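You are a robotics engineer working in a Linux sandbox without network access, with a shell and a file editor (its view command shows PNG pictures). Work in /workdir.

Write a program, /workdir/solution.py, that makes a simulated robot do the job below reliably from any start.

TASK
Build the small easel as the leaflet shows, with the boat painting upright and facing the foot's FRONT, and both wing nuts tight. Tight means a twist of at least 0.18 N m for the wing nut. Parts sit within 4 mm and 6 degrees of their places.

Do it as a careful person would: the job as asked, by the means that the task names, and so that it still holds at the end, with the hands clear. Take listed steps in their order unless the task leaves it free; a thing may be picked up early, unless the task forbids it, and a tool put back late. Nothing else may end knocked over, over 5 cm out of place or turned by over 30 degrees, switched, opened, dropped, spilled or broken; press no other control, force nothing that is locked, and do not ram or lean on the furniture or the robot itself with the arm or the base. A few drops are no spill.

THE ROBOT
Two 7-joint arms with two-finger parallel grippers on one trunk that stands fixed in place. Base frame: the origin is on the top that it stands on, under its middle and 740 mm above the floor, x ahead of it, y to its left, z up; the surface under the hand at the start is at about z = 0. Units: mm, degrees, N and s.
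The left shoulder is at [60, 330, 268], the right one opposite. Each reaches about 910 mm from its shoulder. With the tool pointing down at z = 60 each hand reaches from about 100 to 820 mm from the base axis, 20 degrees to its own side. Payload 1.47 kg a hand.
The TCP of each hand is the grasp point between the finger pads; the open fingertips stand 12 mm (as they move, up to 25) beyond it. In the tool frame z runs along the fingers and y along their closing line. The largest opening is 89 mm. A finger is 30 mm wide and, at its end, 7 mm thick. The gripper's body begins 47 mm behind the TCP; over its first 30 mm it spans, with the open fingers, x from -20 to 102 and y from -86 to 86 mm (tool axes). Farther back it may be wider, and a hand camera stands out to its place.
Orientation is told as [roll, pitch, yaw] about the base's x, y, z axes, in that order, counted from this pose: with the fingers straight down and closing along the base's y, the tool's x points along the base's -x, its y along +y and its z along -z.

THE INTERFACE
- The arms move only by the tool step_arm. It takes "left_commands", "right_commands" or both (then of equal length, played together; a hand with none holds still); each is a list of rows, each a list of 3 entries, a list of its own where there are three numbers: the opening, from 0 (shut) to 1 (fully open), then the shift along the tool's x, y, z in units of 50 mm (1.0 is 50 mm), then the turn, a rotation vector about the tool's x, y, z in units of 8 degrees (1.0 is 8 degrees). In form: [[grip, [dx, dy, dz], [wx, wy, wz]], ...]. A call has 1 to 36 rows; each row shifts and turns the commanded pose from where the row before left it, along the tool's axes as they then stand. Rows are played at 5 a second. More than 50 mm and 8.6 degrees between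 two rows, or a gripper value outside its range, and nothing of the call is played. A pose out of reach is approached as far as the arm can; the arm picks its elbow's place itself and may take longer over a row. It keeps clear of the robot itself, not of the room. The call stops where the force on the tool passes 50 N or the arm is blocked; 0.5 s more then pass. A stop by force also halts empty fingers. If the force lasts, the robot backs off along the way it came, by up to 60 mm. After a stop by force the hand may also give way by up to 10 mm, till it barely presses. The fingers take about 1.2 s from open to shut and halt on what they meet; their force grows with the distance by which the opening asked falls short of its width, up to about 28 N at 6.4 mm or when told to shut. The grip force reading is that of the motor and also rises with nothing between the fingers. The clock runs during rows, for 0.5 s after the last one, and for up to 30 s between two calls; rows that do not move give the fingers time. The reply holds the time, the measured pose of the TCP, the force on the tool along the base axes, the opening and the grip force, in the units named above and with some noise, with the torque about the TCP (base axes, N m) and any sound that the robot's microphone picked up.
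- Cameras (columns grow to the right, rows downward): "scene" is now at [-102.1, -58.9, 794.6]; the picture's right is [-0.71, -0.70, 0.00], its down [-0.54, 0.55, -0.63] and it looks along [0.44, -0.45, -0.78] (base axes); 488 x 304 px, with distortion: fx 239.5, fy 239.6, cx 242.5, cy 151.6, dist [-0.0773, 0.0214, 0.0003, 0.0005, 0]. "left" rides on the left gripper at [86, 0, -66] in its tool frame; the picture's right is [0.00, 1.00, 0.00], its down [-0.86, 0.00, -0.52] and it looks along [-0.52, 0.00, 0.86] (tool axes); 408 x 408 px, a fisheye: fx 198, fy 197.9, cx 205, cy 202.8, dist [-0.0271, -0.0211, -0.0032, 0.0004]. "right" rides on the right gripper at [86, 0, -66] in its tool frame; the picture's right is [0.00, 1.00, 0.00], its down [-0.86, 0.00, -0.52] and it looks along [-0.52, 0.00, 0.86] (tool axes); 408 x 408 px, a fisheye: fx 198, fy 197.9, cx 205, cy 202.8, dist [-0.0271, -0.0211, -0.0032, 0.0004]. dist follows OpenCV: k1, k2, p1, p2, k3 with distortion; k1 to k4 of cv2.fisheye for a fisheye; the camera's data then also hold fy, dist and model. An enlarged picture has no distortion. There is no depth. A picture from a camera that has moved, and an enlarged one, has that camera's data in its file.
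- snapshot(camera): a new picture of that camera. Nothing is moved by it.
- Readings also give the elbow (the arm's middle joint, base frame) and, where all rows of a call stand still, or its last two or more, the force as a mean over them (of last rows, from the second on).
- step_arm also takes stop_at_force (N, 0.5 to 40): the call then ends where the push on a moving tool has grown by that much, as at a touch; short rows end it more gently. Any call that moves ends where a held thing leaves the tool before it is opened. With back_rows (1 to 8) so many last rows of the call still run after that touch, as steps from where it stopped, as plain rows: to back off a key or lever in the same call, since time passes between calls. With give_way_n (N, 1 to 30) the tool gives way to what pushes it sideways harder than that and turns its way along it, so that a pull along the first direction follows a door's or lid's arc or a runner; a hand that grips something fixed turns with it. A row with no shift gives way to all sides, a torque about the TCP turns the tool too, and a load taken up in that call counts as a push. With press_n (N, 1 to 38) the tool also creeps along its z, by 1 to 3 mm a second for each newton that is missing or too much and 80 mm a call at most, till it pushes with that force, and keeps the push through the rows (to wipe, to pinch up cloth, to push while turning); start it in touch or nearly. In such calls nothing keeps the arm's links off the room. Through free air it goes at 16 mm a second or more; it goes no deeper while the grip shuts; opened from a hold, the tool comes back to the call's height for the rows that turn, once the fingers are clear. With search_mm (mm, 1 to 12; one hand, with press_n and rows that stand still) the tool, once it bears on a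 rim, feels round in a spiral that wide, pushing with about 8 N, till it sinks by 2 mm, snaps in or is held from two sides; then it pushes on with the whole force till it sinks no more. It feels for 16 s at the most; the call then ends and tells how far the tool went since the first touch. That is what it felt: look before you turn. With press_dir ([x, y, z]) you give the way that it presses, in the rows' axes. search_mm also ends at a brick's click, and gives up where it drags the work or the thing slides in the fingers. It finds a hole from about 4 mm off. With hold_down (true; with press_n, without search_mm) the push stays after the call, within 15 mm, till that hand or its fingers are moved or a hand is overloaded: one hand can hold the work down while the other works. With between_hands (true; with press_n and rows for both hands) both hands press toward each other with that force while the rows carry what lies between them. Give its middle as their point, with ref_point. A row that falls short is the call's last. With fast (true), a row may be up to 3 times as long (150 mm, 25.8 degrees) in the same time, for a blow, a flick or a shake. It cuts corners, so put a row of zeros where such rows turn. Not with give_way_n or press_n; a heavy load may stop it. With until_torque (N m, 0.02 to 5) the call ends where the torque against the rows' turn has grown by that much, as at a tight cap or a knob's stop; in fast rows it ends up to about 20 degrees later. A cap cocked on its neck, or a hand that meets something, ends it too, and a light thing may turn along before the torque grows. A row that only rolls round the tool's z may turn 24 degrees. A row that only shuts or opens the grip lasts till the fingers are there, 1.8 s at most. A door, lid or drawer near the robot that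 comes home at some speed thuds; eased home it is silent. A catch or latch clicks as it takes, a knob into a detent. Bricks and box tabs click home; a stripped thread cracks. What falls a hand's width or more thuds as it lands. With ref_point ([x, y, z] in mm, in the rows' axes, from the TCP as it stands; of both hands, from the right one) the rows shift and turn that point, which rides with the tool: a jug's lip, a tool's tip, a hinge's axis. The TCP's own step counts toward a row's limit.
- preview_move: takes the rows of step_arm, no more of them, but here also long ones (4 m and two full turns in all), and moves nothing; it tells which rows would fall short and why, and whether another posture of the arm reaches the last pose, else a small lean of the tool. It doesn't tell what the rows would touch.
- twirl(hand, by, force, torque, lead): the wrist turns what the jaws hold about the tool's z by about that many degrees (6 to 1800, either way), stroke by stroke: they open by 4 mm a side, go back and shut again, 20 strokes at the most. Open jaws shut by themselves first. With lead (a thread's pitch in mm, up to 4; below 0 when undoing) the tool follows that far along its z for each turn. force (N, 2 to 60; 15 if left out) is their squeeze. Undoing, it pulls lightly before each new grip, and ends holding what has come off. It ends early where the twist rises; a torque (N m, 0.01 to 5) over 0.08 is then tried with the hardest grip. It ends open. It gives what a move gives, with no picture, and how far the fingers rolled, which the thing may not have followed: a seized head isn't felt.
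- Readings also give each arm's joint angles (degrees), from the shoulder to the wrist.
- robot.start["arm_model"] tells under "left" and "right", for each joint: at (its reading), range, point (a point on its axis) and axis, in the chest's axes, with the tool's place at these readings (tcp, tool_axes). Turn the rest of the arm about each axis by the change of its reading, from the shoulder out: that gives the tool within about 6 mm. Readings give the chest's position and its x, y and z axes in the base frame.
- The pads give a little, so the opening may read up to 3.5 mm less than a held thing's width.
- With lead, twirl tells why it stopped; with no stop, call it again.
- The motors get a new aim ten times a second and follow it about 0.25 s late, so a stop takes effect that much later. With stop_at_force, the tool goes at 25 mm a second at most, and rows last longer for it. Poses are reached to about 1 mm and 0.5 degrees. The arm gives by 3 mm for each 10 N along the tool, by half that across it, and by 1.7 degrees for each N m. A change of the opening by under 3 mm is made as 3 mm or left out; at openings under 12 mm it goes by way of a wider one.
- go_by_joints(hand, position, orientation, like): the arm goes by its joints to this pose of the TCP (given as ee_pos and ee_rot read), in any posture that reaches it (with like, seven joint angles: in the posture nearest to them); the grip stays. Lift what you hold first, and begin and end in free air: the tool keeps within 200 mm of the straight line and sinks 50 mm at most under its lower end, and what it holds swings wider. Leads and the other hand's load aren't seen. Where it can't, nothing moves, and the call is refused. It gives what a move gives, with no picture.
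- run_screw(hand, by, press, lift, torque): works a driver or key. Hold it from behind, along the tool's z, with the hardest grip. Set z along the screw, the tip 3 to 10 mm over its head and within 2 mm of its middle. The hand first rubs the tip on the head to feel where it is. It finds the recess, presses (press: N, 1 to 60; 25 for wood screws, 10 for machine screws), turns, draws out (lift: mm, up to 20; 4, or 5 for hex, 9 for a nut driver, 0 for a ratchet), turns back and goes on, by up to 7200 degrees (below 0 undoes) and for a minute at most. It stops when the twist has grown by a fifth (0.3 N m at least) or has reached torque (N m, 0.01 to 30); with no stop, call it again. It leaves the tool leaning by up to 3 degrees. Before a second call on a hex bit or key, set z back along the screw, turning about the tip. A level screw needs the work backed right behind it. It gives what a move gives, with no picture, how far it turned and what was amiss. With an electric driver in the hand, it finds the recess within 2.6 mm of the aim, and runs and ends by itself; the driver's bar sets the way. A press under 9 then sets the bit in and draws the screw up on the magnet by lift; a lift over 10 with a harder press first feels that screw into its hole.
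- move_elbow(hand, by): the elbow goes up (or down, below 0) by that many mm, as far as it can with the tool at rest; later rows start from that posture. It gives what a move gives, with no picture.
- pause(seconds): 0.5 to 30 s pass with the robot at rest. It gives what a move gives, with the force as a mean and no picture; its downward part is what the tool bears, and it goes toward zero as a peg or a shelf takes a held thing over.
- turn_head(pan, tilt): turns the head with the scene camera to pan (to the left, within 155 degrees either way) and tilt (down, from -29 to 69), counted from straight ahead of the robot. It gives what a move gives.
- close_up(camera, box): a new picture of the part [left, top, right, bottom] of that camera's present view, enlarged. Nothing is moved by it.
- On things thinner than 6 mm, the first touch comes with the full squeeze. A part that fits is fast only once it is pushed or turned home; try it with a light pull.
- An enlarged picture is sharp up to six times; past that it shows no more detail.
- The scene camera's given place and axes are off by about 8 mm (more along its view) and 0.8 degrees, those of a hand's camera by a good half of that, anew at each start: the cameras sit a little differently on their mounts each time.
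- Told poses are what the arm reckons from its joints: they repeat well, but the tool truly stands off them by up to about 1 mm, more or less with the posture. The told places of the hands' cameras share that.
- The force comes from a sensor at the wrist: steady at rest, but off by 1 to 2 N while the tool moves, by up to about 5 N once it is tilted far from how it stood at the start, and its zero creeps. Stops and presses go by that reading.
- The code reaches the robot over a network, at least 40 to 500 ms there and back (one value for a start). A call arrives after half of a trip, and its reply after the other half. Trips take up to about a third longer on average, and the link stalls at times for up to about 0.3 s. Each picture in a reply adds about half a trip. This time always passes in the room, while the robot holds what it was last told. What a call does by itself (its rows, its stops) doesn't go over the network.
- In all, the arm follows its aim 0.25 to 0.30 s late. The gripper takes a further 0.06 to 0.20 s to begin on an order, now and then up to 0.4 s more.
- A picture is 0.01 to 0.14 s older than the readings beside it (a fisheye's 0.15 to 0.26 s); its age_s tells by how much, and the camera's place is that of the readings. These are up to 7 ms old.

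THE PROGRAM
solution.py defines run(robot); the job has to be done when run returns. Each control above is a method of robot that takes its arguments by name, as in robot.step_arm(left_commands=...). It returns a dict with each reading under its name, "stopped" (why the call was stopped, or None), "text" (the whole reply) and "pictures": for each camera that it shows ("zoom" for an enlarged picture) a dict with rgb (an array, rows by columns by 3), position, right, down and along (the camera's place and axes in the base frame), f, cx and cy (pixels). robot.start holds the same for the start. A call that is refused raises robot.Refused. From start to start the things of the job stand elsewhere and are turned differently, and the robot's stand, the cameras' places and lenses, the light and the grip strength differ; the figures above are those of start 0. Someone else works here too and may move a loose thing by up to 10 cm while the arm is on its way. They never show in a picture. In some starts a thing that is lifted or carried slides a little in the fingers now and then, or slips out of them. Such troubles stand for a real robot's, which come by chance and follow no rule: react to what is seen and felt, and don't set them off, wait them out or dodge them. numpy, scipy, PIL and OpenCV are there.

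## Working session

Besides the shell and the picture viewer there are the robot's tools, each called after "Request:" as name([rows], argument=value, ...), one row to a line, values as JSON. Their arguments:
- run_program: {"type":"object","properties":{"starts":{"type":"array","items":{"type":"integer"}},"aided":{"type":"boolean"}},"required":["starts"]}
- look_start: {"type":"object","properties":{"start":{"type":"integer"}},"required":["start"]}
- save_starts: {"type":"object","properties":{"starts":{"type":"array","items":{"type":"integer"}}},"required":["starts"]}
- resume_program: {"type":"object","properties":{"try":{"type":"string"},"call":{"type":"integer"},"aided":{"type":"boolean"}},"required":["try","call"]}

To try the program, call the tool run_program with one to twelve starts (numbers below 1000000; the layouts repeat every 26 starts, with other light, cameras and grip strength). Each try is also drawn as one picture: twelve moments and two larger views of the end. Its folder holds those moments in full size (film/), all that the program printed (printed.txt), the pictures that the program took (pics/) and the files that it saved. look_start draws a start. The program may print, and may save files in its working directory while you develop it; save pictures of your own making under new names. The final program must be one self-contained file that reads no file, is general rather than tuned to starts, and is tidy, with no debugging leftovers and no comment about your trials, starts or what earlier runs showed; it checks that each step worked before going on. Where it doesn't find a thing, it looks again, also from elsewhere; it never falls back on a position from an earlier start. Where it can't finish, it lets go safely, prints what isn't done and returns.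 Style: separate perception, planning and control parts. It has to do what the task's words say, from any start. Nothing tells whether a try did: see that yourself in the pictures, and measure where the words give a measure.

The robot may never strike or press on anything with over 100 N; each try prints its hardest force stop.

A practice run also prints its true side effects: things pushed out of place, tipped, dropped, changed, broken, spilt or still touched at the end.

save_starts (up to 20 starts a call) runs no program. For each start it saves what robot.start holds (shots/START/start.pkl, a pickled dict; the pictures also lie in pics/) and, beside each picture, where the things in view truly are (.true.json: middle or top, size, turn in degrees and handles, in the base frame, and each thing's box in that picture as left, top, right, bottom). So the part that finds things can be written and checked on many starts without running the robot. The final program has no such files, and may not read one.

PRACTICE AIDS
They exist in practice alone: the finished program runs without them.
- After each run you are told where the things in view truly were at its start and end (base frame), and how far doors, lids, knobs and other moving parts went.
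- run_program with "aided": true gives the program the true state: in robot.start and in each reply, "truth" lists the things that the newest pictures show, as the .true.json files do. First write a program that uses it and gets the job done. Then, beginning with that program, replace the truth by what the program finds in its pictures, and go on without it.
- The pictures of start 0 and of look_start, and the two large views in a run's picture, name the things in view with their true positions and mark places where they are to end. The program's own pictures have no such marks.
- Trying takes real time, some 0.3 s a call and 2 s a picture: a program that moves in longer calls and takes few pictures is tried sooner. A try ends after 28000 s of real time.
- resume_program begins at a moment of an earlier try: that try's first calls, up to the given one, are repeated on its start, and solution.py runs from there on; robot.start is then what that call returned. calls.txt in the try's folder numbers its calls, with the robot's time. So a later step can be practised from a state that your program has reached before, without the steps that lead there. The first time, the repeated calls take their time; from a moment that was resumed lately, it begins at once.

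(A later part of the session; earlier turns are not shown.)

```bash
cd /workdir/dev; cat src/i_worker.py src/i_worker2.py
```

```text
# ======================================================================================
# Control, part 2: getting about, looking, taking and putting down
# ======================================================================================

# How far a thing may have moved in the fingers, and how much better a picture must bear that out to be believed.
SLIDES = [([0.6, 0.5, 0.6, 0.3, 0.4, 0.3], 0), ([0.7, 0.6, 5, 0.4, 4, 0.3], 0.04), ([6, 0.7, 6, 0.5, 6, 0.5], 0.1)]
SWINGS = [([0.5, 0.5, 0.3, 0.3, 2.5, 0.3], 0)]


class Worker:
    """The working arm, with what it knows of the things on the table."""

    def __init__(self, robot):
        self.arm, self.idle = Arm(robot, 'right'), Arm(robot, 'left')
        self.scene = Scene()
        self.planner = Planner(self.arm.chain, trunk_boxes(self.arm.chain, self.idle.chain), self.scene)
        self.held = self.hold = None
        self.way_out, self.way_back = [], None
        self.parked = False

    @property
    def bulk(self):
        hand = hand_boxes(round(self.arm.opening))
        return hand + self.held.kind.shape.boxes.at(inverse(self.hold.tool)) if self.held else hand

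    # ---- getting about

    def travel(self, posture):
        arm = self.arm
        way = self.planner.way(arm.posture, posture, self.bulk, self.planner.obstacles([self.held]), bool(self.held))
        if way is None:
            raise Setback('there is no free way for the arm')
        departure, postures, arrival = way
        self.glide(departure)
        for posture in postures:
            arm.swing(posture)
            self.check_hold()
        self.glide(arrival)

    def glide(self, goal, **options):
        distance, angle = apart(self.arm.aim, goal)
        stopped = self.arm.glide(goal, **options) if distance > 1.5 or angle > 1 else None
        self.check_hold()
        if stopped:
            raise Setback(f'the hand was stopped: {stopped}')

    def visit(self, target, distance, slants, **choice):
        """Go where the camera sees the target; tells whether there is such a place."""
        postures = self.planner.stations(target, distance, slants, self.bulk, **choice)
        if not len(postures):
            return False
        effort = self.planner.strain(postures) + np.abs(postures - self.arm.posture).max(1) / 40
        self.travel(postures[effort.argmin()])
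        return True

    # ---- looking

    def pictures(self, *spots, wide=True):
        """A wide picture, and a close-up of each set of points."""
        views = [self.arm.snapshot()] if wide else []
        views += [self.arm.close_up(points) for points in spots]
        for view in views if self.held else ():
            view.blockers.append((self.held.kind.shape, self.arm.tool @ inverse(self.hold.tool)))
        return views

    def sight(self, thing, around, wide=True):
        """Measure a thing from where the hand is; tells whether it is about where it was thought to be."""
        points = apply(thing.pose, thing.kind.shape.edges[:, :3])
        away = np.linalg.norm(points - around, axis=1)
        views = self.pictures(points[away < max(100, away.min() + 40)], wide=wide)
        fit = locate(thing, views, self.scene, 2 + 1.5 * thing.doubt)
        note('sight', thing, fit, views)  # DEV
        if fit.support < 0.5:
            return False
        self.scene.move(thing, fit.pose)
        thing.doubt = min(thing.doubt, 1.0)
        return True

    def measure_hold(self, ways=SLIDES):
        """Measure how the held thing sits between the fingers, and whether it has slid in one of these ways."""
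        shape = self.held.kind.shape
        self.arm.rest()
        tool = self.arm.tool
        points = apply(inverse(self.hold.tool), shape.edges[:, :3])
        view = self.arm.close_up(apply(tool, points[points[:, 0] > min(10, points[:, 0].max() - 30)]), margin=20)
        guess, pivot = tool @ inverse(self.hold.tool), tool @ shift(z=fingertip_depth(self.hold.width) - 6)
        pivot = pivot @ turn(Y, np.degrees(np.arctan2(-tool[2, 0], -tool[2, 2])))
        fits = [fit_shape(shape, guess, [view], spread, pivot) for spread, _ in ways]
        print('   ', [(round(float(f.support), 2), round(float(f.merit), 3), pose_twist(inverse(pivot) @ f.pose @ inverse(guess) @ pivot)[::2].round(1).tolist()) for f in fits])  # DEV
        fit = fits[np.argmax([fit.merit - margin for fit, (_, margin) in zip(fits, ways)])]
        self.held.pose = guess  # DEV
        note('hold' if fit is fits[0] else 'SLID', self.held, fit, [view], pivot)  # DEV
        if fit.support < 0.45:
            raise Setback(f'the {self.held.kind.name} does not sit in the fingers as it should')
        self.held.pose, self.hold = fit.pose, replace(self.hold, tool=inverse(fit.pose) @ tool)

    # ---- taking and putting down

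    @property
    def holding(self):
        return self.held is not None and -min(6, self.hold.width / 2) < self.arm.opening - self.hold.width < 2.5

    def check_hold(self):
        if self.held:
            self.held.pose = self.arm.tool @ inverse(self.hold.tool)
            if not self.holding:
                raise Setback(f'the {self.held.kind.name} is not between the fingers')

    def reach_round(self, transfer):
        """Take a last look at the thing, and lower the open fingers round it."""
        arm, thing, grasp = self.arm, transfer.thing, transfer.grasp
        planned = thing.pose @ grasp.tool
        self.travel(transfer.hover)
        arm.jaws(transfer.opening + 10)
        if not self.sight(thing, planned[:3, 3]):
            raise Setback(f'the {thing.kind.name} is not where it was')
        tool = thing.kind.level(thing.pose) @ grasp.tool
        if max(apart(tool, planned)) > 10:
            raise Setback(f'the {thing.kind.name} has moved')
        arm.jaws(transfer.opening)
        arm.hold_at(raised(tool, 30))
        if arm.glide(tool, stop_at_force=6):
            note('touch', arm.tool[2, 3] - tool[2, 3], arm.force)  # DEV
            if arm.tool[2, 3] > tool[2, 3] + 2.5:
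                raise Setback(f'the fingers met something over the {thing.kind.name}')
        if not self.sight(thing, tool[:3, 3], wide=False) or apart(thing.pose @ grasp.tool, tool)[0] > 12:
            raise Setback(f'the {thing.kind.name} has moved between the fingers')

    def close_on(self, thing, grasp):
        arm = self.arm
        arm.jaws(0)
        arm.rest()
        grip = inverse(thing.pose) @ arm.tool
        centred = grip @ shift(y=(inverse(grip) @ grasp.tool)[1, 3])
        self.held, self.hold = thing, replace(grasp, tool=pose(centred[:3, 3], grasp.tool[:3, :3]))
        note('closed', arm.opening, arm.force, pose_twist(inverse(grasp.tool) @ grip))  # DEV
        self.check_hold()

    def take(self, transfer):
        thing = transfer.thing
        self.reach_round(transfer)
        headroom = self.planner.headroom(thing)
        if headroom == LIFT and (thing.kind is PAINTING or thing.kind.lowest(thing.pose) < 2):
            self.way_back = transfer.hover, thing.pose
        self.close_on(thing, transfer.grasp)
        self.glide(raised(self.arm.aim, headroom), step=12)
        drop_test(self, transfer)  # DEV

    def withdraw(self):
        clear = self.planner.escape(self.arm.aim, self.bulk, self.planner.obstacles([self.held]), self.arm.posture)
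        self.glide(self.arm.aim @ shift(z=-40) if clear is None else clear, stop_at_force=4)

    def release(self, spare=8):
        """Open the fingers if they are shut, and draw the hand back."""
        if not self.arm.grip:
            self.arm.jaws(self.arm.opening + spare)
        self.held = self.hold = None
        self.way_out, self.way_back = [], None
        self.withdraw()

    def put_down(self, target):
        arm, thing = self.arm, self.held
        tool = letting_go(thing.kind, self.hold, target)
        arm.hold_at(raised(tool, 30))
        arm.glide(raised(tool, -4), step=4, stop_at_force=4)
        arm.rest()
        self.check_hold()
        note('put', pose_twist(inverse(target) @ thing.pose), arm.force)  # DEV
        if arm.tool[2, 3] > tool[2, 3] + 6:
            raise Setback(f'something lies where the {thing.kind.name} was to go')
        thing.pose, thing.doubt = target, 1.0
        self.release()
        thing.doubt = 4.0
        if not self.sight(thing, self.arm.tool[:3, 3]):
            raise Setback(f'the {thing.kind.name} does not lie as it was meant to')

    def pull(self, transfer):
        arm, thing, grasp = self.arm, transfer.thing, transfer.grasp
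        self.reach_round(transfer)
        if grasp.closes:
            arm.jaws(0)
        arm.glide(transfer.target @ grasp.tool, step=6, stop_at_force=20)
        arm.rest()
        note('pulled', arm.force, arm.opening)  # DEV
        slack = pose(unit(grasp.tool[:3, 2] * [1, 1, 0]) * (0 if grasp.closes else 5))
        self.scene.move(thing, thing.kind.level(arm.aim @ inverse(grasp.tool) @ slack))
        arm.jaws(transfer.opening)
        self.glide(raised(thing.pose @ slack @ inverse(thing.pose) @ arm.aim, HOVER))
        thing.doubt = 8.0
        if not self.sight(thing, arm.tool[:3, 3]):
            raise Setback(f'the {thing.kind.name} did not come along')

    def roll_over(self, target):
        """Give the held part to the left hand in this pose, which rolls it the right way up, and take it back."""
        arm, left, thing = self.arm, self.idle, self.held
        end = min(thing.kind.ends, key=lambda end: apart(target @ end.tool, CLUTCHES[0])[0])
        arm.hold_at(target @ self.hold.tool)
        self.parked = False
        left.swing(left.chain.postures(target @ end.tool @ shift(z=-80))[0][0, 0])
        left.jaws(end.width + 22)
        if left.glide(target @ end.tool, stop_at_force=6):
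            raise Setback(f'the left hand met the {thing.kind.name}')
        left.jaws(0)
        if abs(left.opening - end.width) > 4:
            raise Setback(f'the left hand has no hold of the {thing.kind.name}')
        arm.jaws(arm.opening + 22)
        self.held = self.hold = self.way_back = None
        self.glide(raised(arm.aim, 80), stop_at_force=6)
        clutch = max(CLUTCHES, key=lambda clutch: (clutch @ inverse(end.tool))[2, :3] @ thing.kind.rests[0][2, :3])
        left.swing(left.chain.postures(clutch)[0][0, 0])
        thing.pose = clutch @ inverse(end.tool)
        grasp = self.planner.taking_back(thing, arm.aim)
        if grasp is None:
            raise Setback(f'the {thing.kind.name} cannot be taken back from the left hand')
        arm.jaws(grasp.width + 22)
        self.glide(raised(thing.pose @ grasp.tool, HOVER))
        self.glide(thing.pose @ grasp.tool, stop_at_force=6)
        self.close_on(thing, grasp)
        self.park()
        self.lay_down()

    def park(self):
        """Bring the left arm out of the way; what it alone holds is first lowered to the table."""
        left = self.idle
        if not left.grip and left.opening > 8 and not self.holding:
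            left.glide(raised(left.aim, -left.aim[2, 3]), stop_at_force=4)
        left.jaws(WIDEST)
        if left.glide(left.tool @ shift(z=-70), stop_at_force=15):
            raise Setback('the left hand met something as it drew back')
        left.swing(PARKED)
        self.parked = True

    def move(self, transfer):
        """Bring a thing to another place on the table."""
        note('move', transfer.thing.kind.name, transfer.entry is None, transfer.cost, transfer.hover.round())  # DEV
        if transfer.entry is None:
            self.pull(transfer)
            return
        self.take(transfer)
        self.travel(transfer.entry)
        self.measure_hold()
        if transfer.thing.kind.lowest(transfer.target) > HOVER:
            self.roll_over(transfer.target)
        else:
            self.put_down(transfer.target)

    def lay_down(self):
        """Lay the held thing back where it was taken, or else on a free spot."""
        way, self.way_back = self.way_back or self.planner.laying_down(self.held, self.hold), None
        if way:
            self.travel(way[0])
            self.put_down(way[1])

    def free_hands(self):
        """Park the left arm. Lay down what the right hand still holds, or else just open it and draw it back."""
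        self.arm.rest()
        self.arm.aim = self.arm.tool
        if not self.parked:
            self.park()
        way_out, self.way_out = self.way_out, []
        for tool in way_out if self.holding else ():
            self.glide(tool, stop_at_force=15)
        if self.holding:
            with contextlib.suppress(Setback):
                self.lay_down()
        if self.holding:
            self.arm.glide(raised(self.arm.aim, -self.arm.aim[2, 3]), stop_at_force=4)
        if self.held:
            self.scene.remove(self.held)
        self.release()


# ======================================================================================
# Control, part 3: looking round for the things
# ======================================================================================

class Scout(Worker):
    """Finds out where everything is, at the start and again after a setback."""

    TALLEST, TALLEST_LOOSE = 275, 135
    AREA = box(-30, 1050, -1150, 450, 0, 0)
    ROUNDS = [(450, 500, -12, (-30, 0, 35, 65)), (210, 480, 10, (80, 35, -10)), (620, 450, 0, (-42, -17, 8, 33, 58))]
    SEARCHES = [((LEAFLET,), 0.2), (WOODEN, 0.35), ((HOLDER,), 0.12), ((PAINTING,), 0), ((NUT,), 0.2), ((CUP,), 0.2)]

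    def __init__(self, robot):
        super().__init__(robot)
        self.calibrated = False
        self.asides = itertools.cycle((0, 9, -6))
        self.overviews = []
        self.portraits = {}
        self.columns = self.planner.trunk[:3]

    def survey(self):
        """Look over the table from above, round by round, till nothing is missing; each time from elsewhere."""
        if not self.overviews and self.arm.glide(raised(self.arm.tool, 40), stop_at_force=15):
            raise Setback('the hand met something on its way up')
        self.planner.expect_unknown(0 if self.calibrated else self.TALLEST)
        self.overviews = []
        self.arm.jaws(WIDEST)
        aside = next(self.asides)
        for number, (reach, distance, slant, bearings) in enumerate(self.ROUNDS):
            for way in np.add(bearings, aside):
                target = (self.arm.chain.shoulder + apply(turn(Z, way), reach * X)) * [1, 1, 0]
                if self.visit(target, distance, [slant], bearings=way + np.array([180, 160, 200])):
                    self.overviews += self.pictures()
            if not number:
                self.forget_what_moved()
                known = list(self.scene) if self.calibrated else []
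                self.planner.expect_unknown(self.TALLEST_LOOSE if self.calibrated else self.TALLEST)
            for kinds, least in self.SEARCHES:
                self.search(kinds, least, known)
            if not self.scene.missing():
                break
        if {LEAFLET, FOOT, HOLDER, PAINTING} - set(self.scene.steps_left()[:1]) & set(self.scene.missing()):
            lacking = ', '.join(kind.name for kind in self.scene.missing())
            if not self.scene.of_kind(PAINTING):
                self.scene[:] = [thing for thing in self.scene if thing.kind is not HOLDER]
            raise Setback(f'not in sight: {lacking}')
        self.planner.expect_unknown(0)
        if not self.calibrated:
            self.calibrate()
        self.refine()
        self.planner.extend_ground()

    def portray(self, things):
        """A wide and a close picture from high above the first of the things."""
        if not self.visit(things[0].middle * [1, 1, 0], 460, (-20, 0, 15, -35)):
            return []
        views = self.pictures(np.vstack([thing.corners for thing in things]))
        self.overviews.append(views[0])
        return views

    def look_round(self, corners, distance, sides, wide=True):
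        """Slanting pictures of the room between the corners, from each of the sides that the arm can get to."""
        middle, views = (corners.min(0) + corners.max(0)) / 2, []
        for side in sides:
            if self.visit(middle, distance, (50, 35), bearings=side + np.array([0, -20, 20])):
                views += self.pictures(corners, wide=wide)
        return views

    def forget_what_moved(self):
        for thing in [thing for thing in self.scene if thing.kind is not LEAFLET and thing.place is None]:
            fit = locate(thing, self.overviews, self.scene, 2.5)
            if fit.support < thing.kind.least_support or apart(fit.pose, thing.pose)[0] > 4:
                print('doubtful', thing.kind.name, round(fit.support, 2))  # DEV
                fit = locate(thing, self.portray([thing]), self.scene, 5)
                if fit.support > thing.kind.least_support:
                    self.scene.move(thing, fit.pose)
                elif thing.kind is not FOOT or not any(other.place is not None for other in self.scene):
                    self.scene.remove(thing)

    def candidates(self, kinds, least, known):
        if kinds == [PAINTING]:
            return [Guess(PAINTING, 0, *apply(holder.pose, along * X)[:2], bearing(holder.pose[:3, 0]), 1.0, IN_HOLDER)
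                    for holder in self.scene.of_kind(HOLDER) for along in (0, -20, 20)]
        screens = [(thing.kind.shape, thing.pose) for thing in self.scene
                   if thing not in known and (thing.middle[2] > 40 or thing.kind is FOOT)]
        table = TableMap(self.overviews, self.AREA, screens + [(Shape.of(self.columns), np.eye(4))], known)
        if not self.calibrated:
            guesses = [guess for kind in kinds for guess in table.guesses(kind, least)]
            return sorted(guesses, key=lambda guess: -guess.score)
        guesses = [guess for kind in kinds for guess in table.guesses(kind, least / 2, lifts=(0, 26))]
        for guess in guesses:
            guess.score *= min(1, 1 - self.planner.beyond(guess.thing().middle) / 250)
        return sorted((guess for guess in guesses if guess.score > least / 2), key=lambda guess: -guess.score)

    def search(self, kinds, least, known):
        """Look closely at the likeliest spots for what is missing of the kinds; it may lie on the known things."""
        kinds = [kind for kind in kinds if kind in self.scene.missing()]
        guesses = self.candidates(kinds, least, known) if kinds else []
        misses = 0
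        while misses < 4:
            beneath = known + self.scene.of_kind(HOLDER) * (kinds == [PAINTING])
            taken = self.columns.at(np.eye(4), 20) + self.planner.things(beneath)[1:]
            first = next((guess for guess in guesses
                          if guess.kind in self.scene.missing() and not guess.overlaps(taken)), None)
            if first is None:
                return
            near = [guess for guess in guesses if guess.kind in self.scene.missing() and guess.overlaps(first.boxes)
                    and not guess.overlaps(taken)]
            rivals = [guess for guess in near if guess.score > 0.6 * first.score][:10]
            views = self.portray([guess.thing() for guess in rivals])
            thing = self.identify(rivals, views)
            if thing:
                self.scene.append(thing)
                self.portraits[thing] = views
            else:
                guesses = [guess for guess in guesses if guess not in near]
                misses += 1

    def identify(self, rivals, views):
        if rivals[0].kind is LEAFLET:
            found = leaflet_near(rivals[0].thing(), self.overviews)
            return None if found is None else Thing(LEAFLET, found, ROUGH)
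        if self.calibrated and rivals[0].kind not in (HOLDER, PAINTING):
            guessed = rivals[0].thing()
            ways = [way for way in rivals[0].yaw + np.array([70, 290, 190, 110, 250, 10])
                    if self.planner.beyond(guessed.middle - apply(turn(Z, way), 250 * X)) < 80]
            sides = self.look_round(np.vstack([guessed.corners - 20, guessed.corners + 20]), 330, ways[:3], wide=False)
            keep('fallen', views + sides, [(KINDS.index(g.kind), g.rest, g.x, g.y, g.yaw, g.score, g.height) for g in rivals])  # DEV
            thing = recognise_fallen(rivals, views[1:] + sides, self.scene)
            note('fallen', rivals[0].kind.name, rivals[0].score, len(sides), thing and (thing.middle.round(), thing.pose[2, :3].round(2)))  # DEV
        else:
            thing = recognise(rivals, views, self.scene)
        if thing and thing.kind is PAINTING:
            for side in (0, -1, 1):
                ways = bearing(side * thing.pose[:3, 1]) + np.array([0, -30, 30, -55, 55])
                if side and self.visit(thing.middle, 430, (35, 25), bearings=ways):
                    self.overviews += self.pictures()
                in_front = picture_faces_front(thing.pose, self.overviews, self.scene)
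                if in_front is not None:
                    return replace(thing, pose=thing.pose @ turn(Z, 0 if in_front else 180))
            return None
        return thing

    def calibrate(self):
        """Find how the camera sits on its mount, by looking at the foot from all round."""
        foot = self.scene.foot
        groups = []
        for slant, distance, count in ((31, 230, 4), (0, 230, 1), (52, 260, 2)):
            for sector in np.arange(count) * 360 / count:
                if self.visit(foot.middle, distance, [slant], bearings=sector + np.linspace(0, 200 / count, 5)):
                    groups.append(self.pictures(foot.corners, wide=False))
        found = calibrate(FOOT.shape, foot.pose, groups)
        if found is None:
            raise Setback('the camera could not be checked against the foot')
        self.arm.mount, foot.pose = found
        foot.doubt = 0.5
        self.calibrated = True

    def refine(self):
        """Measure the newly found things again in their pictures, now with the camera's true place."""
        for view in self.overviews + sum(self.portraits.values(), []):
            view.mount = self.arm.mount
        for thing in [thing for thing in self.scene if thing.doubt >= ROUGH]:
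            if thing.kind is LEAFLET:
                found = leaflet_near(thing, self.overviews)
                if found is not None:
                    thing.pose, thing.doubt = found, 5.0
            else:
                rise = IN_HOLDER * (thing.kind is PAINTING) - thing.kind.lowest(thing.pose)
                thing.pose, thing.doubt = raised(thing.kind.level(thing.pose), rise), 1.5
                thing.pose = measure(thing, self.portraits[thing], self.scene, 7).pose
```

```bash
cd /workdir/dev; cat src/g_planning.py
```

```text
# ======================================================================================
# Planning, part 2: free ways, grasps and places to look from
# ======================================================================================

TABLE = Boxes.of([box(-2000, 2000, -2000, 2000, -100, 0)])
PARKED = np.array([-25.0, -30, 0, 105, 0, 105, -25])
HOVER = 55
SWIVELS = (0, 35, -35, 65, -65)
LIFT = 45
# The poses in which the left hand holds a long part by its end, to roll it over.
CLUTCHES = [pose((335, 55, 190), np.c_[Z, -X, -Y]) @ turn(Z, roll) for roll in range(0, 360, 90)]


def raised(T, height):
    return shift(z=height) @ T


def line(A, B, step=8.0):
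    """Poses along the straight way between two poses."""
    distance, angle = apart(A, B)
    return np.array([between(A, B, share) for share in np.linspace(0, 1, int(max(distance / step, angle / 4)) + 2)])


def trunk_boxes(working, idle):
    """What the working arm must not meet of the robot: its own pedestal, the head's mast and the parked arm."""
    pedestals = [box(x - 22, x + 22, y - 22, y + 22, 0, z + 20) for x, y, z in (working.shoulder, idle.shoulder)]
    parked = idle.links(PARKED) + hand_boxes(WIDEST).at(idle.forward(PARKED)[0])
    return Boxes.of(pedestals + [box(-10, 10, -10, 10, 0, 900)], radius=42) + parked.at(np.eye(4), 22)


def nearest_place(scene, kind, T):
    return min(scene.free_places(kind), key=lambda place: apart(scene.foot.pose @ place, T)[0])


def letting_go(kind, grasp, target):
    """The tool's pose for leaving a thing in the target pose.

    A wing nut that was taken from the side is left tipped on its rim, from where it falls upright.
    """
    tool = target @ grasp.tool
    if kind is not NUT or tool[2, 2] < -0.4:
        return tool
    rim = pose(target[:3, 3] + 8.5 * tool[:3, 2])
    return rim @ turn(np.cross(Z, tool[:3, 2]), 32) @ inverse(rim) @ tool


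def tipping(seat, side):
    """The back rail's poses as it hangs tipped over its slots, dips an edge in, squares the foot and is righted."""
    edge = shift(y=8 * side, z=12)
    steps = np.vstack([(15, -2.2, 34), np.linspace((15, -2.2, 10), (15, 1.8, 10), 5),
                       np.linspace((12.5, 1.9, 10), (0, 2.4, 10), 6)])
    return np.array([seat @ shift(y=side * aside, z=height) @ edge @ turn(X, -side * tilt) @ inverse(edge)
                     for tilt, aside, height in steps])


@dataclass
class Transfer:
    """How to bring a thing to a target pose: the grasp, the jaws' opening round it, and the postures over both ends.

    Without an `entry` posture the thing is not lifted but pulled over the table.
    """

    thing: Thing
    target: np.ndarray
    grasp: Grasp
    opening: float
    hover: np.ndarray
    entry: np.ndarray
    cost: float


@dataclass
class Outlook:
    """A part's turn in a rehearsal: a planner for the scene as it would be then, the part's double, and the cost."""

    planner: 'Planner'
    double: Thing
    cost: float

    def cost_from(self, T, moved=None):
        """The cost of building the part in if it, or another thing of the scene, lay in this pose."""
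        scene = self.planner.scene
        moved = moved or self.double
        before = [thing.pose for thing in scene]
        scene.move(moved, T)
        transfer = self.planner.fitting(self.double)
        for thing, earlier in zip(scene, before):
            thing.pose = earlier
        return transfer.cost if transfer else np.inf


class Planner:
    """Plans for one arm among the things on the table."""

    SLACK = 14
    ROOM = 16
    FINGER_ROOM = 18
    AWKWARD = 8

    def __init__(self, chain, trunk, scene):
        self.chain, self.trunk, self.scene = chain, trunk, scene
        self.fog = Boxes.of([])
        self.known = {}
        self.shunned = []
        self.ground = np.vstack([ring(60, 0, *chain.shoulder[:2] * [1, side]) for side in (1, -1)])[:, :2]

    def among(self, scene):
        """A planner for the same arm at the same table, with other things on it."""
        planner = Planner(self.chain, self.trunk, scene)
        planner.ground = self.ground
        return planner

    def extend_ground(self):
        """The table is sure to reach from the robot's pedestals to wherever a thing has been seen on it."""
        points = np.vstack([self.ground] + [thing.corners[:, :2] for thing in self.scene])
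        self.ground = points[ConvexHull(points).vertices]

    def beyond(self, points):
        """How far the points lie outside the sure part of the table."""
        borders = ConvexHull(self.ground).equations
        return (points[..., :2] @ borders[:, :2].T + borders[:, 2]).max(-1)

    def expect_unknown(self, height):
        """Keep off everything up to this height, all round the arm's pedestal, for what may stand there unseen."""
        sides = [shift(*self.chain.shoulder[:2]) @ turn(Z, angle) for angle in range(0, 360, 90)]
        self.fog = Boxes.of([box(180, 2000, -2000, 2000, 0, height)] if height else []).at(sides)

    def things(self, without=()):
        """The boxes of the table, which comes first, and of the things."""
        wanted = [thing for thing in self.scene if thing not in without]
        return sum((thing.kind.shape.boxes.at(thing.pose, thing.doubt) for thing in wanted), TABLE)

    def obstacles(self, without=()):
        return self.things(without) + self.fog

    def tool_room(self, tools, bulk, obstacles):
        """The room that is left round `bulk`, boxes that ride with the tool, at each of the poses."""
        return bulk.at(tools).gaps(obstacles + self.trunk).reshape(-1, len(bulk.radii)).min(1)

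    def arm_room(self, postures, obstacles):
        """The room round the arm's links in each of the postures."""
        count = len(np.atleast_2d(postures))
        return self.chain.links(postures).gaps(obstacles + self.trunk[1:]).reshape(-1, count).min(0)

    def strain(self, postures):
        """A cost that grows toward the joints' limits, the stretched arm and the folded wrist."""
        q = np.atleast_2d(postures)
        excess = [45 - self.chain.slack(q), 0.5 * (q[:, 3] - 150), 45 - q[:, 3], q[:, 5] - 105, -35 - q[:, 5],
                  0.5 * (np.abs(q[:, 4]) - 75), 0.6 * (22 - np.abs(q[:, 5])), 0.3 * np.abs(q[:, 2])]
        return (np.maximum(excess, 0) / 8).sum(0)

    def allowed(self, postures):
        q = np.atleast_2d(postures)
        return (self.chain.slack(q) > self.SLACK) & (q[:, 3] > 30) & (q[:, 3] < 177) & (q[:, 1] > -80) & (q[:, 5] < 132)

    def can_follow(self, tools, posture, obstacles):
        """The postures in which the arm follows the poses from about this one, or None if it can't."""
        q, reached = self.chain.solve(tools, np.tile(posture, (len(tools), 1)))
        steady = np.abs(np.diff(q, axis=0)).max(initial=0) < 25
        possible = reached.all() and steady and self.allowed(q).all()
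        return q if possible and self.arm_room(q, obstacles).min() > 0 else None

    def is_open(self, tools, posture, bulk, obstacles):
        """Whether the arm can follow the poses from about this posture, with a little room round the tool."""
        roomy = self.tool_room(tools, bulk, obstacles).min() > 3
        return roomy and self.can_follow(tools, posture, obstacles) is not None

    def posture_for(self, tools, obstacles):
        """The easiest posture at the first pose from which the arm can follow all of them, and its strain."""
        best = None, np.inf
        for swivel in SWIVELS:
            options, reached = self.chain.postures(tools[0], swivel)
            ways = [self.can_follow(tools, posture, obstacles) for posture in options[reached]]
            best = min([best] + [(q[0], self.strain(q).max()) for q in ways if q is not None], key=lambda way: way[1])
            if best[1] < self.AWKWARD or not (swivel or reached.any()):
                break
        return best

    def escape(self, tool, bulk, obstacles, posture=None):
        """The end of a short straight way out into free room, or None."""
        here = self.tool_room(tool, bulk, obstacles)[0]
        if here >= self.ROOM:
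            return tool
        inward = unit((self.chain.shoulder - tool[:3, 3]) * [1, 1, 0])
        sideways = [unit(Z * rise + side) for rise in (0.7, 0.1) for side in ring(1, 0, count=12)]
        for direction in [Z, -tool[:3, 2], unit(Z + inward)] + sideways:
            tools = np.array([pose(direction * length) @ tool for length in range(0, 260, 5)])
            room = self.tool_room(tools, bulk, obstacles)
            free = np.argmax(room >= self.ROOM)
            if free and room[:free].min() > min(here - 0.5, 1.5):
                if posture is None or self.can_follow(tools[:free + 1], posture, TABLE) is not None:
                    return tools[free]
        return None

    def _waypoints(self, posture):
        """Postures with the tool higher up, nearer to the shoulder or farther off, and to either side."""
        tool = self.chain.forward(posture)[0][0]
        reach = (tool[:3, 3] - self.chain.shoulder) * [1, 1, 0]
        steps = [*itertools.product((50, 110, 180, 260, 340), (0, 0.15, 0.35, -0.4), [0]),
                 *itertools.product((0, 120, 240), (0.03, 0.2), (-110, 110))]
        tools = np.array([pose(Z * rise - share * reach + aside * np.cross(Z, unit(reach))) @ tool
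                          for rise, share, aside in steps])
        q, ok = self.chain.solve(tools, np.tile(posture, (len(tools), 1)))
        return q[ok & self.allowed(q)]

    def route(self, start, goal, bulk, obstacles, laden):
        """Postures by way of which the arm gets from one posture to another, or None. A load is kept over the table."""
        nodes = np.vstack([start, goal, *map(self._waypoints, (start, goal, (start + goal) / 2))])
        tools = self.chain.forward(nodes)[0]
        places = tools[:, :3, 3]
        lengths = np.linalg.norm(nodes[:, None] - nodes, axis=2)
        lengths += 0.3 * np.linalg.norm(places[:, None] - places, axis=2) + 15
        if laden:
            halfway = self.chain.forward((nodes[:, None] + nodes).reshape(-1, 7) / 2)[0]
            halfway = halfway[:, :3, 3].reshape(len(nodes), -1, 3)
            outside = np.maximum(self.beyond(halfway), np.add.outer(*[self.beyond(places) / 2] * 2))
            lengths *= 1 + np.maximum(outside + 40, 0) / 40
        ends_room = self.tool_room(tools[:2], bulk, obstacles)

        def wanted(points):
            away = np.linalg.norm(points[:, None] - places[:2], axis=2)
            return np.minimum(np.minimum(ends_room - 1, 6) + 0.15 * away, self.ROOM).min(1)

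        def free(a, b):
            count = int(np.abs(nodes[a] - nodes[b]) @ [12, 12, 6, 8, 4, 5, 2.5] / 22) + 3
            q = np.linspace(nodes[a], nodes[b], count)
            passed = self.chain.forward(q)[0]
            return ((self.tool_room(passed, bulk, obstacles) >= wanted(passed[:, :3, 3])).all()
                    and self.arm_room(q, obstacles).min() > min(0, self.arm_room(start, obstacles)[0] - 1))

        cramped = self.tool_room(tools, bulk, obstacles) < wanted(places)
        lengths[cramped] = lengths[:, cramped] = np.inf
        checked = set()
        for _ in range(600):
            total, before = dijkstra(lengths, indices=0, return_predecessors=True)
            if not np.isfinite(total[1]):
                break
            path = [1]
            while path[0]:
                path.insert(0, before[path[0]])
            for a, b in sorted(zip(path, path[1:]), key=min):
                if (a, b) not in checked and not free(a, b):
                    lengths[a, b] = lengths[b, a] = np.inf
                    lengths[[a, b]] += 3
                    break
                checked.add((a, b))
            else:
                return nodes[path[1:]]
        return None

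    def way(self, start, goal, bulk, obstacles, laden=False):
        """A whole way between two postures: a pose to leave by, postures to pass, and the last pose; or None."""
        ends = []
        for posture in (start, goal):
            tool = self.chain.forward(posture)[0][0]
            clear = self.escape(tool, bulk, obstacles, posture)
            clear = tool if clear is None else clear
            ends.append((tool, clear, self.chain.solve(clear, posture)[0][0]))
        postures = self.route(ends[0][2], ends[1][2], bulk, obstacles, laden)
        return None if postures is None else (ends[0][1], postures, ends[1][0])

    def _once(self, method, tool, obstacles, *more):
        """The method's result for this tool pose among these obstacles, worked out only once."""
        surroundings = hash(obstacles.frames.tobytes() + obstacles.radii.tobytes())
        key = method.__name__, (tool.round(2) + 0).tobytes(), surroundings
            self.known[key] = method(tool, obstacles, *more)

    def picking(self, tool, obstacles, width):
        """The jaws' opening, the posture over the thing and a cost for taking hold in this pose; or None."""
        if tool[2, 2] > -0.4:
            return None
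        if self.tool_room(tool, hand_boxes(width), obstacles)[0] < 0.5:
            return None
        way = line(raised(tool, HOVER), tool)
        for narrowness, spare in enumerate((22, 14, 9, 6)):
            opening = min(width + spare, WIDEST)
            if self.tool_room(way, hand_boxes(opening), obstacles[1:]).min() > min(spare / 4, 3):
                posture, strain = self.posture_for(way, obstacles)
                return None if posture is None else (opening, posture, strain + narrowness + 12 * abs(tool[2, 1]))
        return None

    def placing(self, tool, obstacles, width, kind, target):
        """The posture over the target and a cost for letting go in this pose; None if it won't do."""
        opened = hand_boxes(min(width + 8, WIDEST))
        if self.tool_room(tool, opened, obstacles)[0] < 0.3:
            return None
        for_good = min(apart(self.scene.foot.pose @ place, target)[0] for place in kind.places) < 5
        if not for_good:
            way = line(raised(tool, HOVER), tool)
        else:
            above = raised(tool, kind.travel)
            way = np.vstack([line(kind.waiting(target) @ inverse(target) @ tool, above), line(above, tool)])
        room = self.tool_room(way, hand_boxes(width), obstacles[1:]).min()
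        posture, strain = self.posture_for(way, obstacles) if room > 0.3 else (None, 0)
        bulk = hand_boxes(width) + kind.shape.boxes.at(inverse(tool) @ target)
        if (posture is None or self.escape(tool, opened, obstacles + kind.shape.boxes.at(target)) is None
                or self.escape(way[0], bulk, obstacles, posture) is None):
            return None
        if kind is NUT and for_good:
            strain += abs(self.chain.roll(posture) + 90) / 15
        return posture, strain + max(0, 4 - room) / 4

    def wariness(self, tool):
        """A cost for tool poses that have led to trouble before."""
        return sum(cost for T, cost in self.shunned if max(apart(tool, T)) < 6)
< truncated lines 310-323 >
...nce(self.picking, tool, obstacles, grasp.width)
            if pick:
                yield grasp, pick[0], pick[1], pick[2] + self.wariness(tool)

    def placings(self, kind, grasp, targets, obstacles):
        """The targets at which a thing can be let go from this grasp, each with what `placing` tells."""
        for target in targets:
            tool = letting_go(kind, grasp, target)
            place = self._once(self.placing, tool, obstacles, grasp.width, kind, target)
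            if place:
                yield target, place[0], place[1] + self.wariness(tool)

    def transfer(self, thing, targets, grasps):
        """The best way to bring the thing to one of the target poses, or None."""
        obstacles, headroom = self.obstacles([thing]), self.headroom(thing)
        best = None
        for grasp, opening, hover, taking in self.picks(thing, grasps, obstacles) if headroom > 0 else ():
            if best and grasp.cost >= best.cost - 0.3:
                break
            if not best or grasp.cost + taking < best.cost:
                for target, entry, leaving in self.placings(thing.kind, grasp, targets, obstacles):
                    cost = grasp.cost + taking + leaving + np.abs(hover - entry).max() / 300
                    if not best or cost < best.cost:
                        best = Transfer(thing, target, grasp, opening, hover, entry, cost)
        return best and replace(best, cost=best.cost + self.AWKWARD * (headroom < LIFT))

    def targets(self, kind):
        turns = [turn(Z, angle) for angle in range(0, 360, 20)] if kind is NUT else kind.twins
        return [self.scene.foot.pose @ place @ T for place in self.scene.free_places(kind) for T in turns]

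    def fitting(self, thing):
        """The best way to build the thing in from where it lies, or None."""
        return self.transfer(thing, self.targets(thing.kind), thing.kind.grasps)

    def passable(self, transfer):
        """Whether there is a way for the arm between the transfer's ends, with the thing in hand."""
        thing, grasp = transfer.thing, transfer.grasp
        bulk = hand_boxes(grasp.width) + thing.kind.shape.boxes.at(inverse(grasp.tool))
        return self.way(transfer.hover, transfer.entry, bulk, self.obstacles([thing])) is not None

    def next_fitting(self, kind):
        """The best way to build in any loose part of this kind, or None."""
        for _ in range(6):
            transfers = filter(None, map(self.fitting, self.scene.loose(kind)))
            best = min(transfers, key=lambda transfer: transfer.cost, default=None)
            if best is None or self.passable(best):
                return best
            self.shunned.append((best.target @ best.grasp.tool, 3))
        return None

    def rehearse(self):
        """Go through the remaining steps in thought; returns an outlook for each part, in their order."""
        outlooks = {}
        scene = self.scene.copy()
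        for kind in itertools.takewhile(lambda kind: scene.loose(kind), scene.steps_left()):
            planner = self.among(scene)
            transfer = planner.next_fitting(kind)
            nearest = min(scene.loose(kind), key=lambda thing: np.linalg.norm(thing.middle - self.chain.shoulder))
            double = transfer.thing if transfer else nearest
            outlooks[self.scene[scene.index(double)]] = Outlook(planner, double, transfer.cost if transfer else np.inf)
            place = nearest_place(scene, kind, transfer.target if transfer else double.pose)
            built = Thing(kind, scene.foot.pose @ place, 0.5, place)
            scene = Scene(built if thing is double else replace(thing) for thing in scene)
        return outlooks

    def free_spots(self, thing, reserved, rest):
        """Poses in which the thing would lie clear of the others and of the finished easel, the handiest first."""
        kind, shoulder = thing.kind, self.chain.shoulder
        grid = np.array(list(itertools.product(np.arange(100, 800, 25.0), np.arange(-900, 400, 25.0))))
        reach = np.linalg.norm(grid - shoulder[:2], axis=1)
        lying = np.array([kind.resting(0, 0, yaw, rest) for yaw in range(0, 360 // kind.likeness(rest), 20)])
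        spots = np.array([shift(*place) @ lying for place in grid[(reach > 240) & (reach < 700)]]).reshape(-1, 4, 4)
        bounds = np.c_[kind.shape.corners.min(0), kind.shape.corners.max(0)]
        corners = box_corners(bounds) @ spots[:, :3, :3].transpose(0, 2, 1) + spots[:, None, :3, 3]
        spots = spots[self.beyond(corners).max(1) < 0]
        easel = sum((part.shape.boxes.at(self.scene.foot.pose @ part.places, 15) for part in (LEDGE, UPRIGHT)),
                    self.trunk)
        room = Boxes.of([bounds]).at(spots).gaps(self.obstacles([thing])[1:] + easel + reserved, 50)
        middles = spots[:, :3, :3] @ kind.shape.middle + spots[:, :3, 3]
        effort = (np.linalg.norm(middles - thing.middle, axis=1) / 4 - 3 * room
                  + np.abs(np.linalg.norm(middles - shoulder, axis=1) - 540) / 3)
        order = np.argsort(effort)
        spots = spots[order[room[order] > 12]]
        return [*spots[:12], *spots[12::max(len(spots) // 60, 1)]]

    def carrying(self, thing, outlook, cost, reserved=Boxes.of([])):
        """A way to carry the thing to where building it in costs less than `cost`, or None.

        A cup or a wing nut that lies upside down can only be turned onto its side at first.
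        """
        kind, later = thing.kind, outlook.planner
        picks = self.picks(thing, kind.grasps + kind.carries, self.obstacles([thing]))
        grasps = [pick[0] for pick in itertools.islice(picks, 30)]
        targets, obstacles = later.targets(kind), later.obstacles([outlook.double])
        if not any(grasp.cost + effort < cost for grasp in kind.grasps
                   for _, _, effort in later.placings(kind, grasp, targets, obstacles)):
            return None
        overturned = kind in (NUT, CUP) and thing.pose[2, 2] < -0.4
        best, least = None, np.inf
        for spot in self.free_spots(thing, reserved, int(overturned)) if grasps else ():
            onward = 0 if overturned else outlook.cost_from(spot)
            if onward >= min(cost, least):
                continue
            transfer = self.transfer(thing, [spot @ twin for twin in kind.twins], grasps)
            if transfer and onward + transfer.cost / 2 < least and self.passable(transfer):
                best, least = transfer, onward + transfer.cost / 2 - 0.7
                if least < 2.3:
                    break
        return best

    def laying_down(self, thing, grasp):
        """The posture over a free spot for the thing in hand, and its pose there; or None."""
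        spots = [spot @ twin for spot in self.free_spots(thing, Boxes.of([]), 0) for twin in thing.kind.twins]
        ways = itertools.islice(self.placings(thing.kind, grasp, spots, self.obstacles([thing])), 10)
        return next(((entry, target) for target, entry, _ in sorted(ways, key=lambda way: way[2])), None)

    def beside_left_hand(self):
        """A planner that keeps clear of the left hand in all its rolls."""
        planner = self.among(self.scene)
        planner.fog, planner.shunned = hand_boxes(70).at(CLUTCHES), self.shunned
        return planner

    def handing_over(self, thing):
        """How to bring a long part that lies the wrong way up to where the left hand can take its end; or None."""
        poses = [clutch @ inverse(end.tool) for clutch in CLUTCHES for end in thing.kind.ends]
        targets = [T for T in poses if T[2, :3] @ thing.pose[2, :3] > 0.7]
        return self.beside_left_hand().transfer(thing, targets, thing.kind.rolled) if targets else None

    def taking_back(self, thing, tool):
        """The grasp on a part in the left hand that is nearest to this pose of the tool, or None."""
        planner = self.beside_left_hand()
        picks = planner.picks(thing, thing.kind.grasps + thing.kind.carries, planner.obstacles([thing]))
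        grasps = [pick[0] for pick in picks]
        return min(grasps, key=lambda grasp: grasp.cost + apart(tool, thing.pose @ grasp.tool)[1] / 12, default=None)

    def pulls(self, thing, lengths, bends):
        """The ways to pull the thing over the table toward the robot, straight or in a bow of so many degrees a mm."""
        group = self.scene.with_riders(thing)
        obstacles = self.obstacles(group)
        parts = self.things([other for other in self.scene if other in group or other.kind not in LEAFLET_STEPS])[1:]
        inward = unit((self.chain.shoulder - thing.middle) * [1, 1, 0])
        picks = self.picks(thing, thing.kind.pulls, self.obstacles([thing]))
        for grasp, opening, hover, effort in itertools.islice(picks, 8):
            tool = thing.pose @ grasp.tool
            bulk = sum((other.kind.shape.boxes.at(inverse(tool) @ other.pose) for other in group), hand_boxes(opening))
            room = min(self.tool_room(tool, bulk, obstacles[1:])[0] - 0.5, 8)
            ahead = inward if grasp.closes else unit(-tool[:3, 2] * [1, 1, 0])
            slants, share = ((0, 35, -35, 65, -65), 1) if grasp.closes else ((0, 14, -14), 0.45)
            for slant, curl in itertools.product(slants, share * np.array(bends)):
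                for length in lengths:
                    step = apply(turn(Z, slant + curl * length / 2), ahead) * length
                    moved = pose(thing.middle + step) @ turn(Z, curl * length) @ pose(-thing.middle)
                    way = line(tool, moved @ tool, 15)
                    if unit(step) @ inward < 0.3 or self.tool_room(way, bulk, obstacles[1:]).min() < room:
                        break
                    crowding = thing.kind.shape.boxes.at(moved @ thing.pose).gaps(parts).min() < self.FINGER_ROOM
                    if not crowding and self.can_follow(way, hover, obstacles) is not None:
                        cost = grasp.cost + effort + length / 60 + 0.7 * bool(slant) + 0.7 * bool(curl)
                        yield Transfer(thing, moved @ thing.pose, grasp, opening, hover, None, cost)

    def pulling(self, thing, outlook):
        """The best pull after which a far part can be built in, or at least be lifted; or None."""
        obstacles = self.obstacles([thing])
        best, least = None, outlook.cost - 3
        for pull in sorted(self.pulls(thing, range(30, 220, 30), (0, 0.4, -0.4)), key=lambda pull: pull.cost):
            if pull.cost / 2 > least - 0.5:
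                break
            picks = self.picks(replace(thing, pose=pull.target), thing.kind.grasps + thing.kind.carries, obstacles)
            lifting = min((grasp.cost + effort for grasp, _, _, effort in itertools.islice(picks, 4)), default=np.inf)
            cost = min(outlook.cost_from(pull.target), self.AWKWARD + lifting) + pull.cost / 2
            if cost < least:
                best, least = pull, cost
        return best

    def pulling_easel(self, outlook):
        """A short pull on the easel's foot that brings a part's place within reach, or None."""
        pulls = list(self.pulls(self.scene.foot, [42], (0, 0.3, -0.3, 0.58, -0.58)))
        costs = [outlook.cost_from(pull.target, outlook.planner.scene.foot) + pull.cost / 4 for pull in pulls]
        return pulls[np.argmin(costs)] if min(costs, default=np.inf) < outlook.cost else None

    def room_needed(self, thing, outlooks):
        """The room that has to be free for the fingers round a part or, if it lies far off, for pulling it nearer."""
        alone = Scene(other for other in self.scene if other is thing or other not in outlooks)
        pull = self.among(alone).pulling(thing, outlooks[thing])
        if pull is None:
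            return thing.kind.shape.boxes.at(thing.pose, self.FINGER_ROOM)
        moving = hand_boxes(pull.opening).at(pull.grasp.tool) + thing.kind.shape.boxes
        way = moving.at(line(thing.pose, pull.target, 20), 10)
        return way + thing.kind.shape.boxes.at(pull.target, self.FINGER_ROOM)

    def detour(self, thing, outlooks):
        """The next move that helps a part which could hardly be built in from where it lies, or None."""
        outlook = outlooks[thing]
        transfer = (self.handing_over(thing) or self.carrying(thing, outlook, outlook.cost - 3)
                    or self.pulling(thing, outlook))
        bearable = outlook.cost < np.inf and not thing.kind.pulls
        if transfer or bearable or outlook.planner.pulling(outlook.double, outlook):
            return transfer
        room = self.room_needed(thing, outlooks)
        in_the_way = [other for other in outlooks
                      if other is not thing and other.kind.shape.boxes.at(other.pose).gaps(room).min() < 0]
        clearings = (self.carrying(other, outlooks[other], 2 * self.AWKWARD, room) for other in in_the_way)
        return next(filter(None, clearings), None)

    def preparation(self):
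        """The next move that has to come before the next step, for its sake or a later one's; or None."""
        outlooks = self.rehearse()
        hindered = (thing for thing, outlook in outlooks.items() if outlook.cost > self.AWKWARD)
        transfer = next(filter(None, (self.detour(thing, outlooks) for thing in hindered)), None)
        first = next(iter(outlooks.values()), None)
        return transfer or (self.pulling_easel(first) if first and first.cost == np.inf else None)

    def regripping(self, nut):
        """How to take hold again of a nut on its stud, with the wrist free to turn it on; or None."""
        picks = self.picks(nut, NUT.grasps, self.obstacles([nut, *self.scene.built(UPRIGHT)]))
        transfers = [Transfer(nut, nut.pose, grasp, opening, hover, None, abs(self.chain.roll(hover) + 10))
                     for grasp, opening, hover, _ in picks]
        return min(transfers, key=lambda transfer: transfer.cost, default=None)

    def stations(self, target, distance, slants, bulk, bearings=range(0, 360, 30)):
        """Postures from which the hand's camera has the target in plain sight, the easiest first.

        A slant is the angle between the line of sight and the vertical; above 0 the tool leans further than the camera.
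        """
        obstacles = self.obstacles()
        eyes = np.array([pose(target) @ turn(Z, way) @ pose(axes=TOOL_DOWN) @ turn(Y, 31 - slant)
                         @ pose(axes=CAMERA[:3, :3]) @ shift(z=-distance) for slant in slants for way in bearings])
        tools = eyes @ inverse(CAMERA)
        near = target + unit(eyes[:, :3, 3] - target) * 75
        good = self.tool_room(tools, bulk, obstacles) > self.ROOM
        good &= capsules(eyes[:, :3, 3], near, 4).gaps(self.things()) > 0
        if not good.any():
            return np.zeros((0, 7))
        q, reached = self.chain.postures(tools[good])
        q = q[reached]
        if len(q):
            q = q[self.allowed(q) & (self.arm_room(q, obstacles) > 5)]
        return q[np.argsort(self.strain(q), kind='stable')]
```

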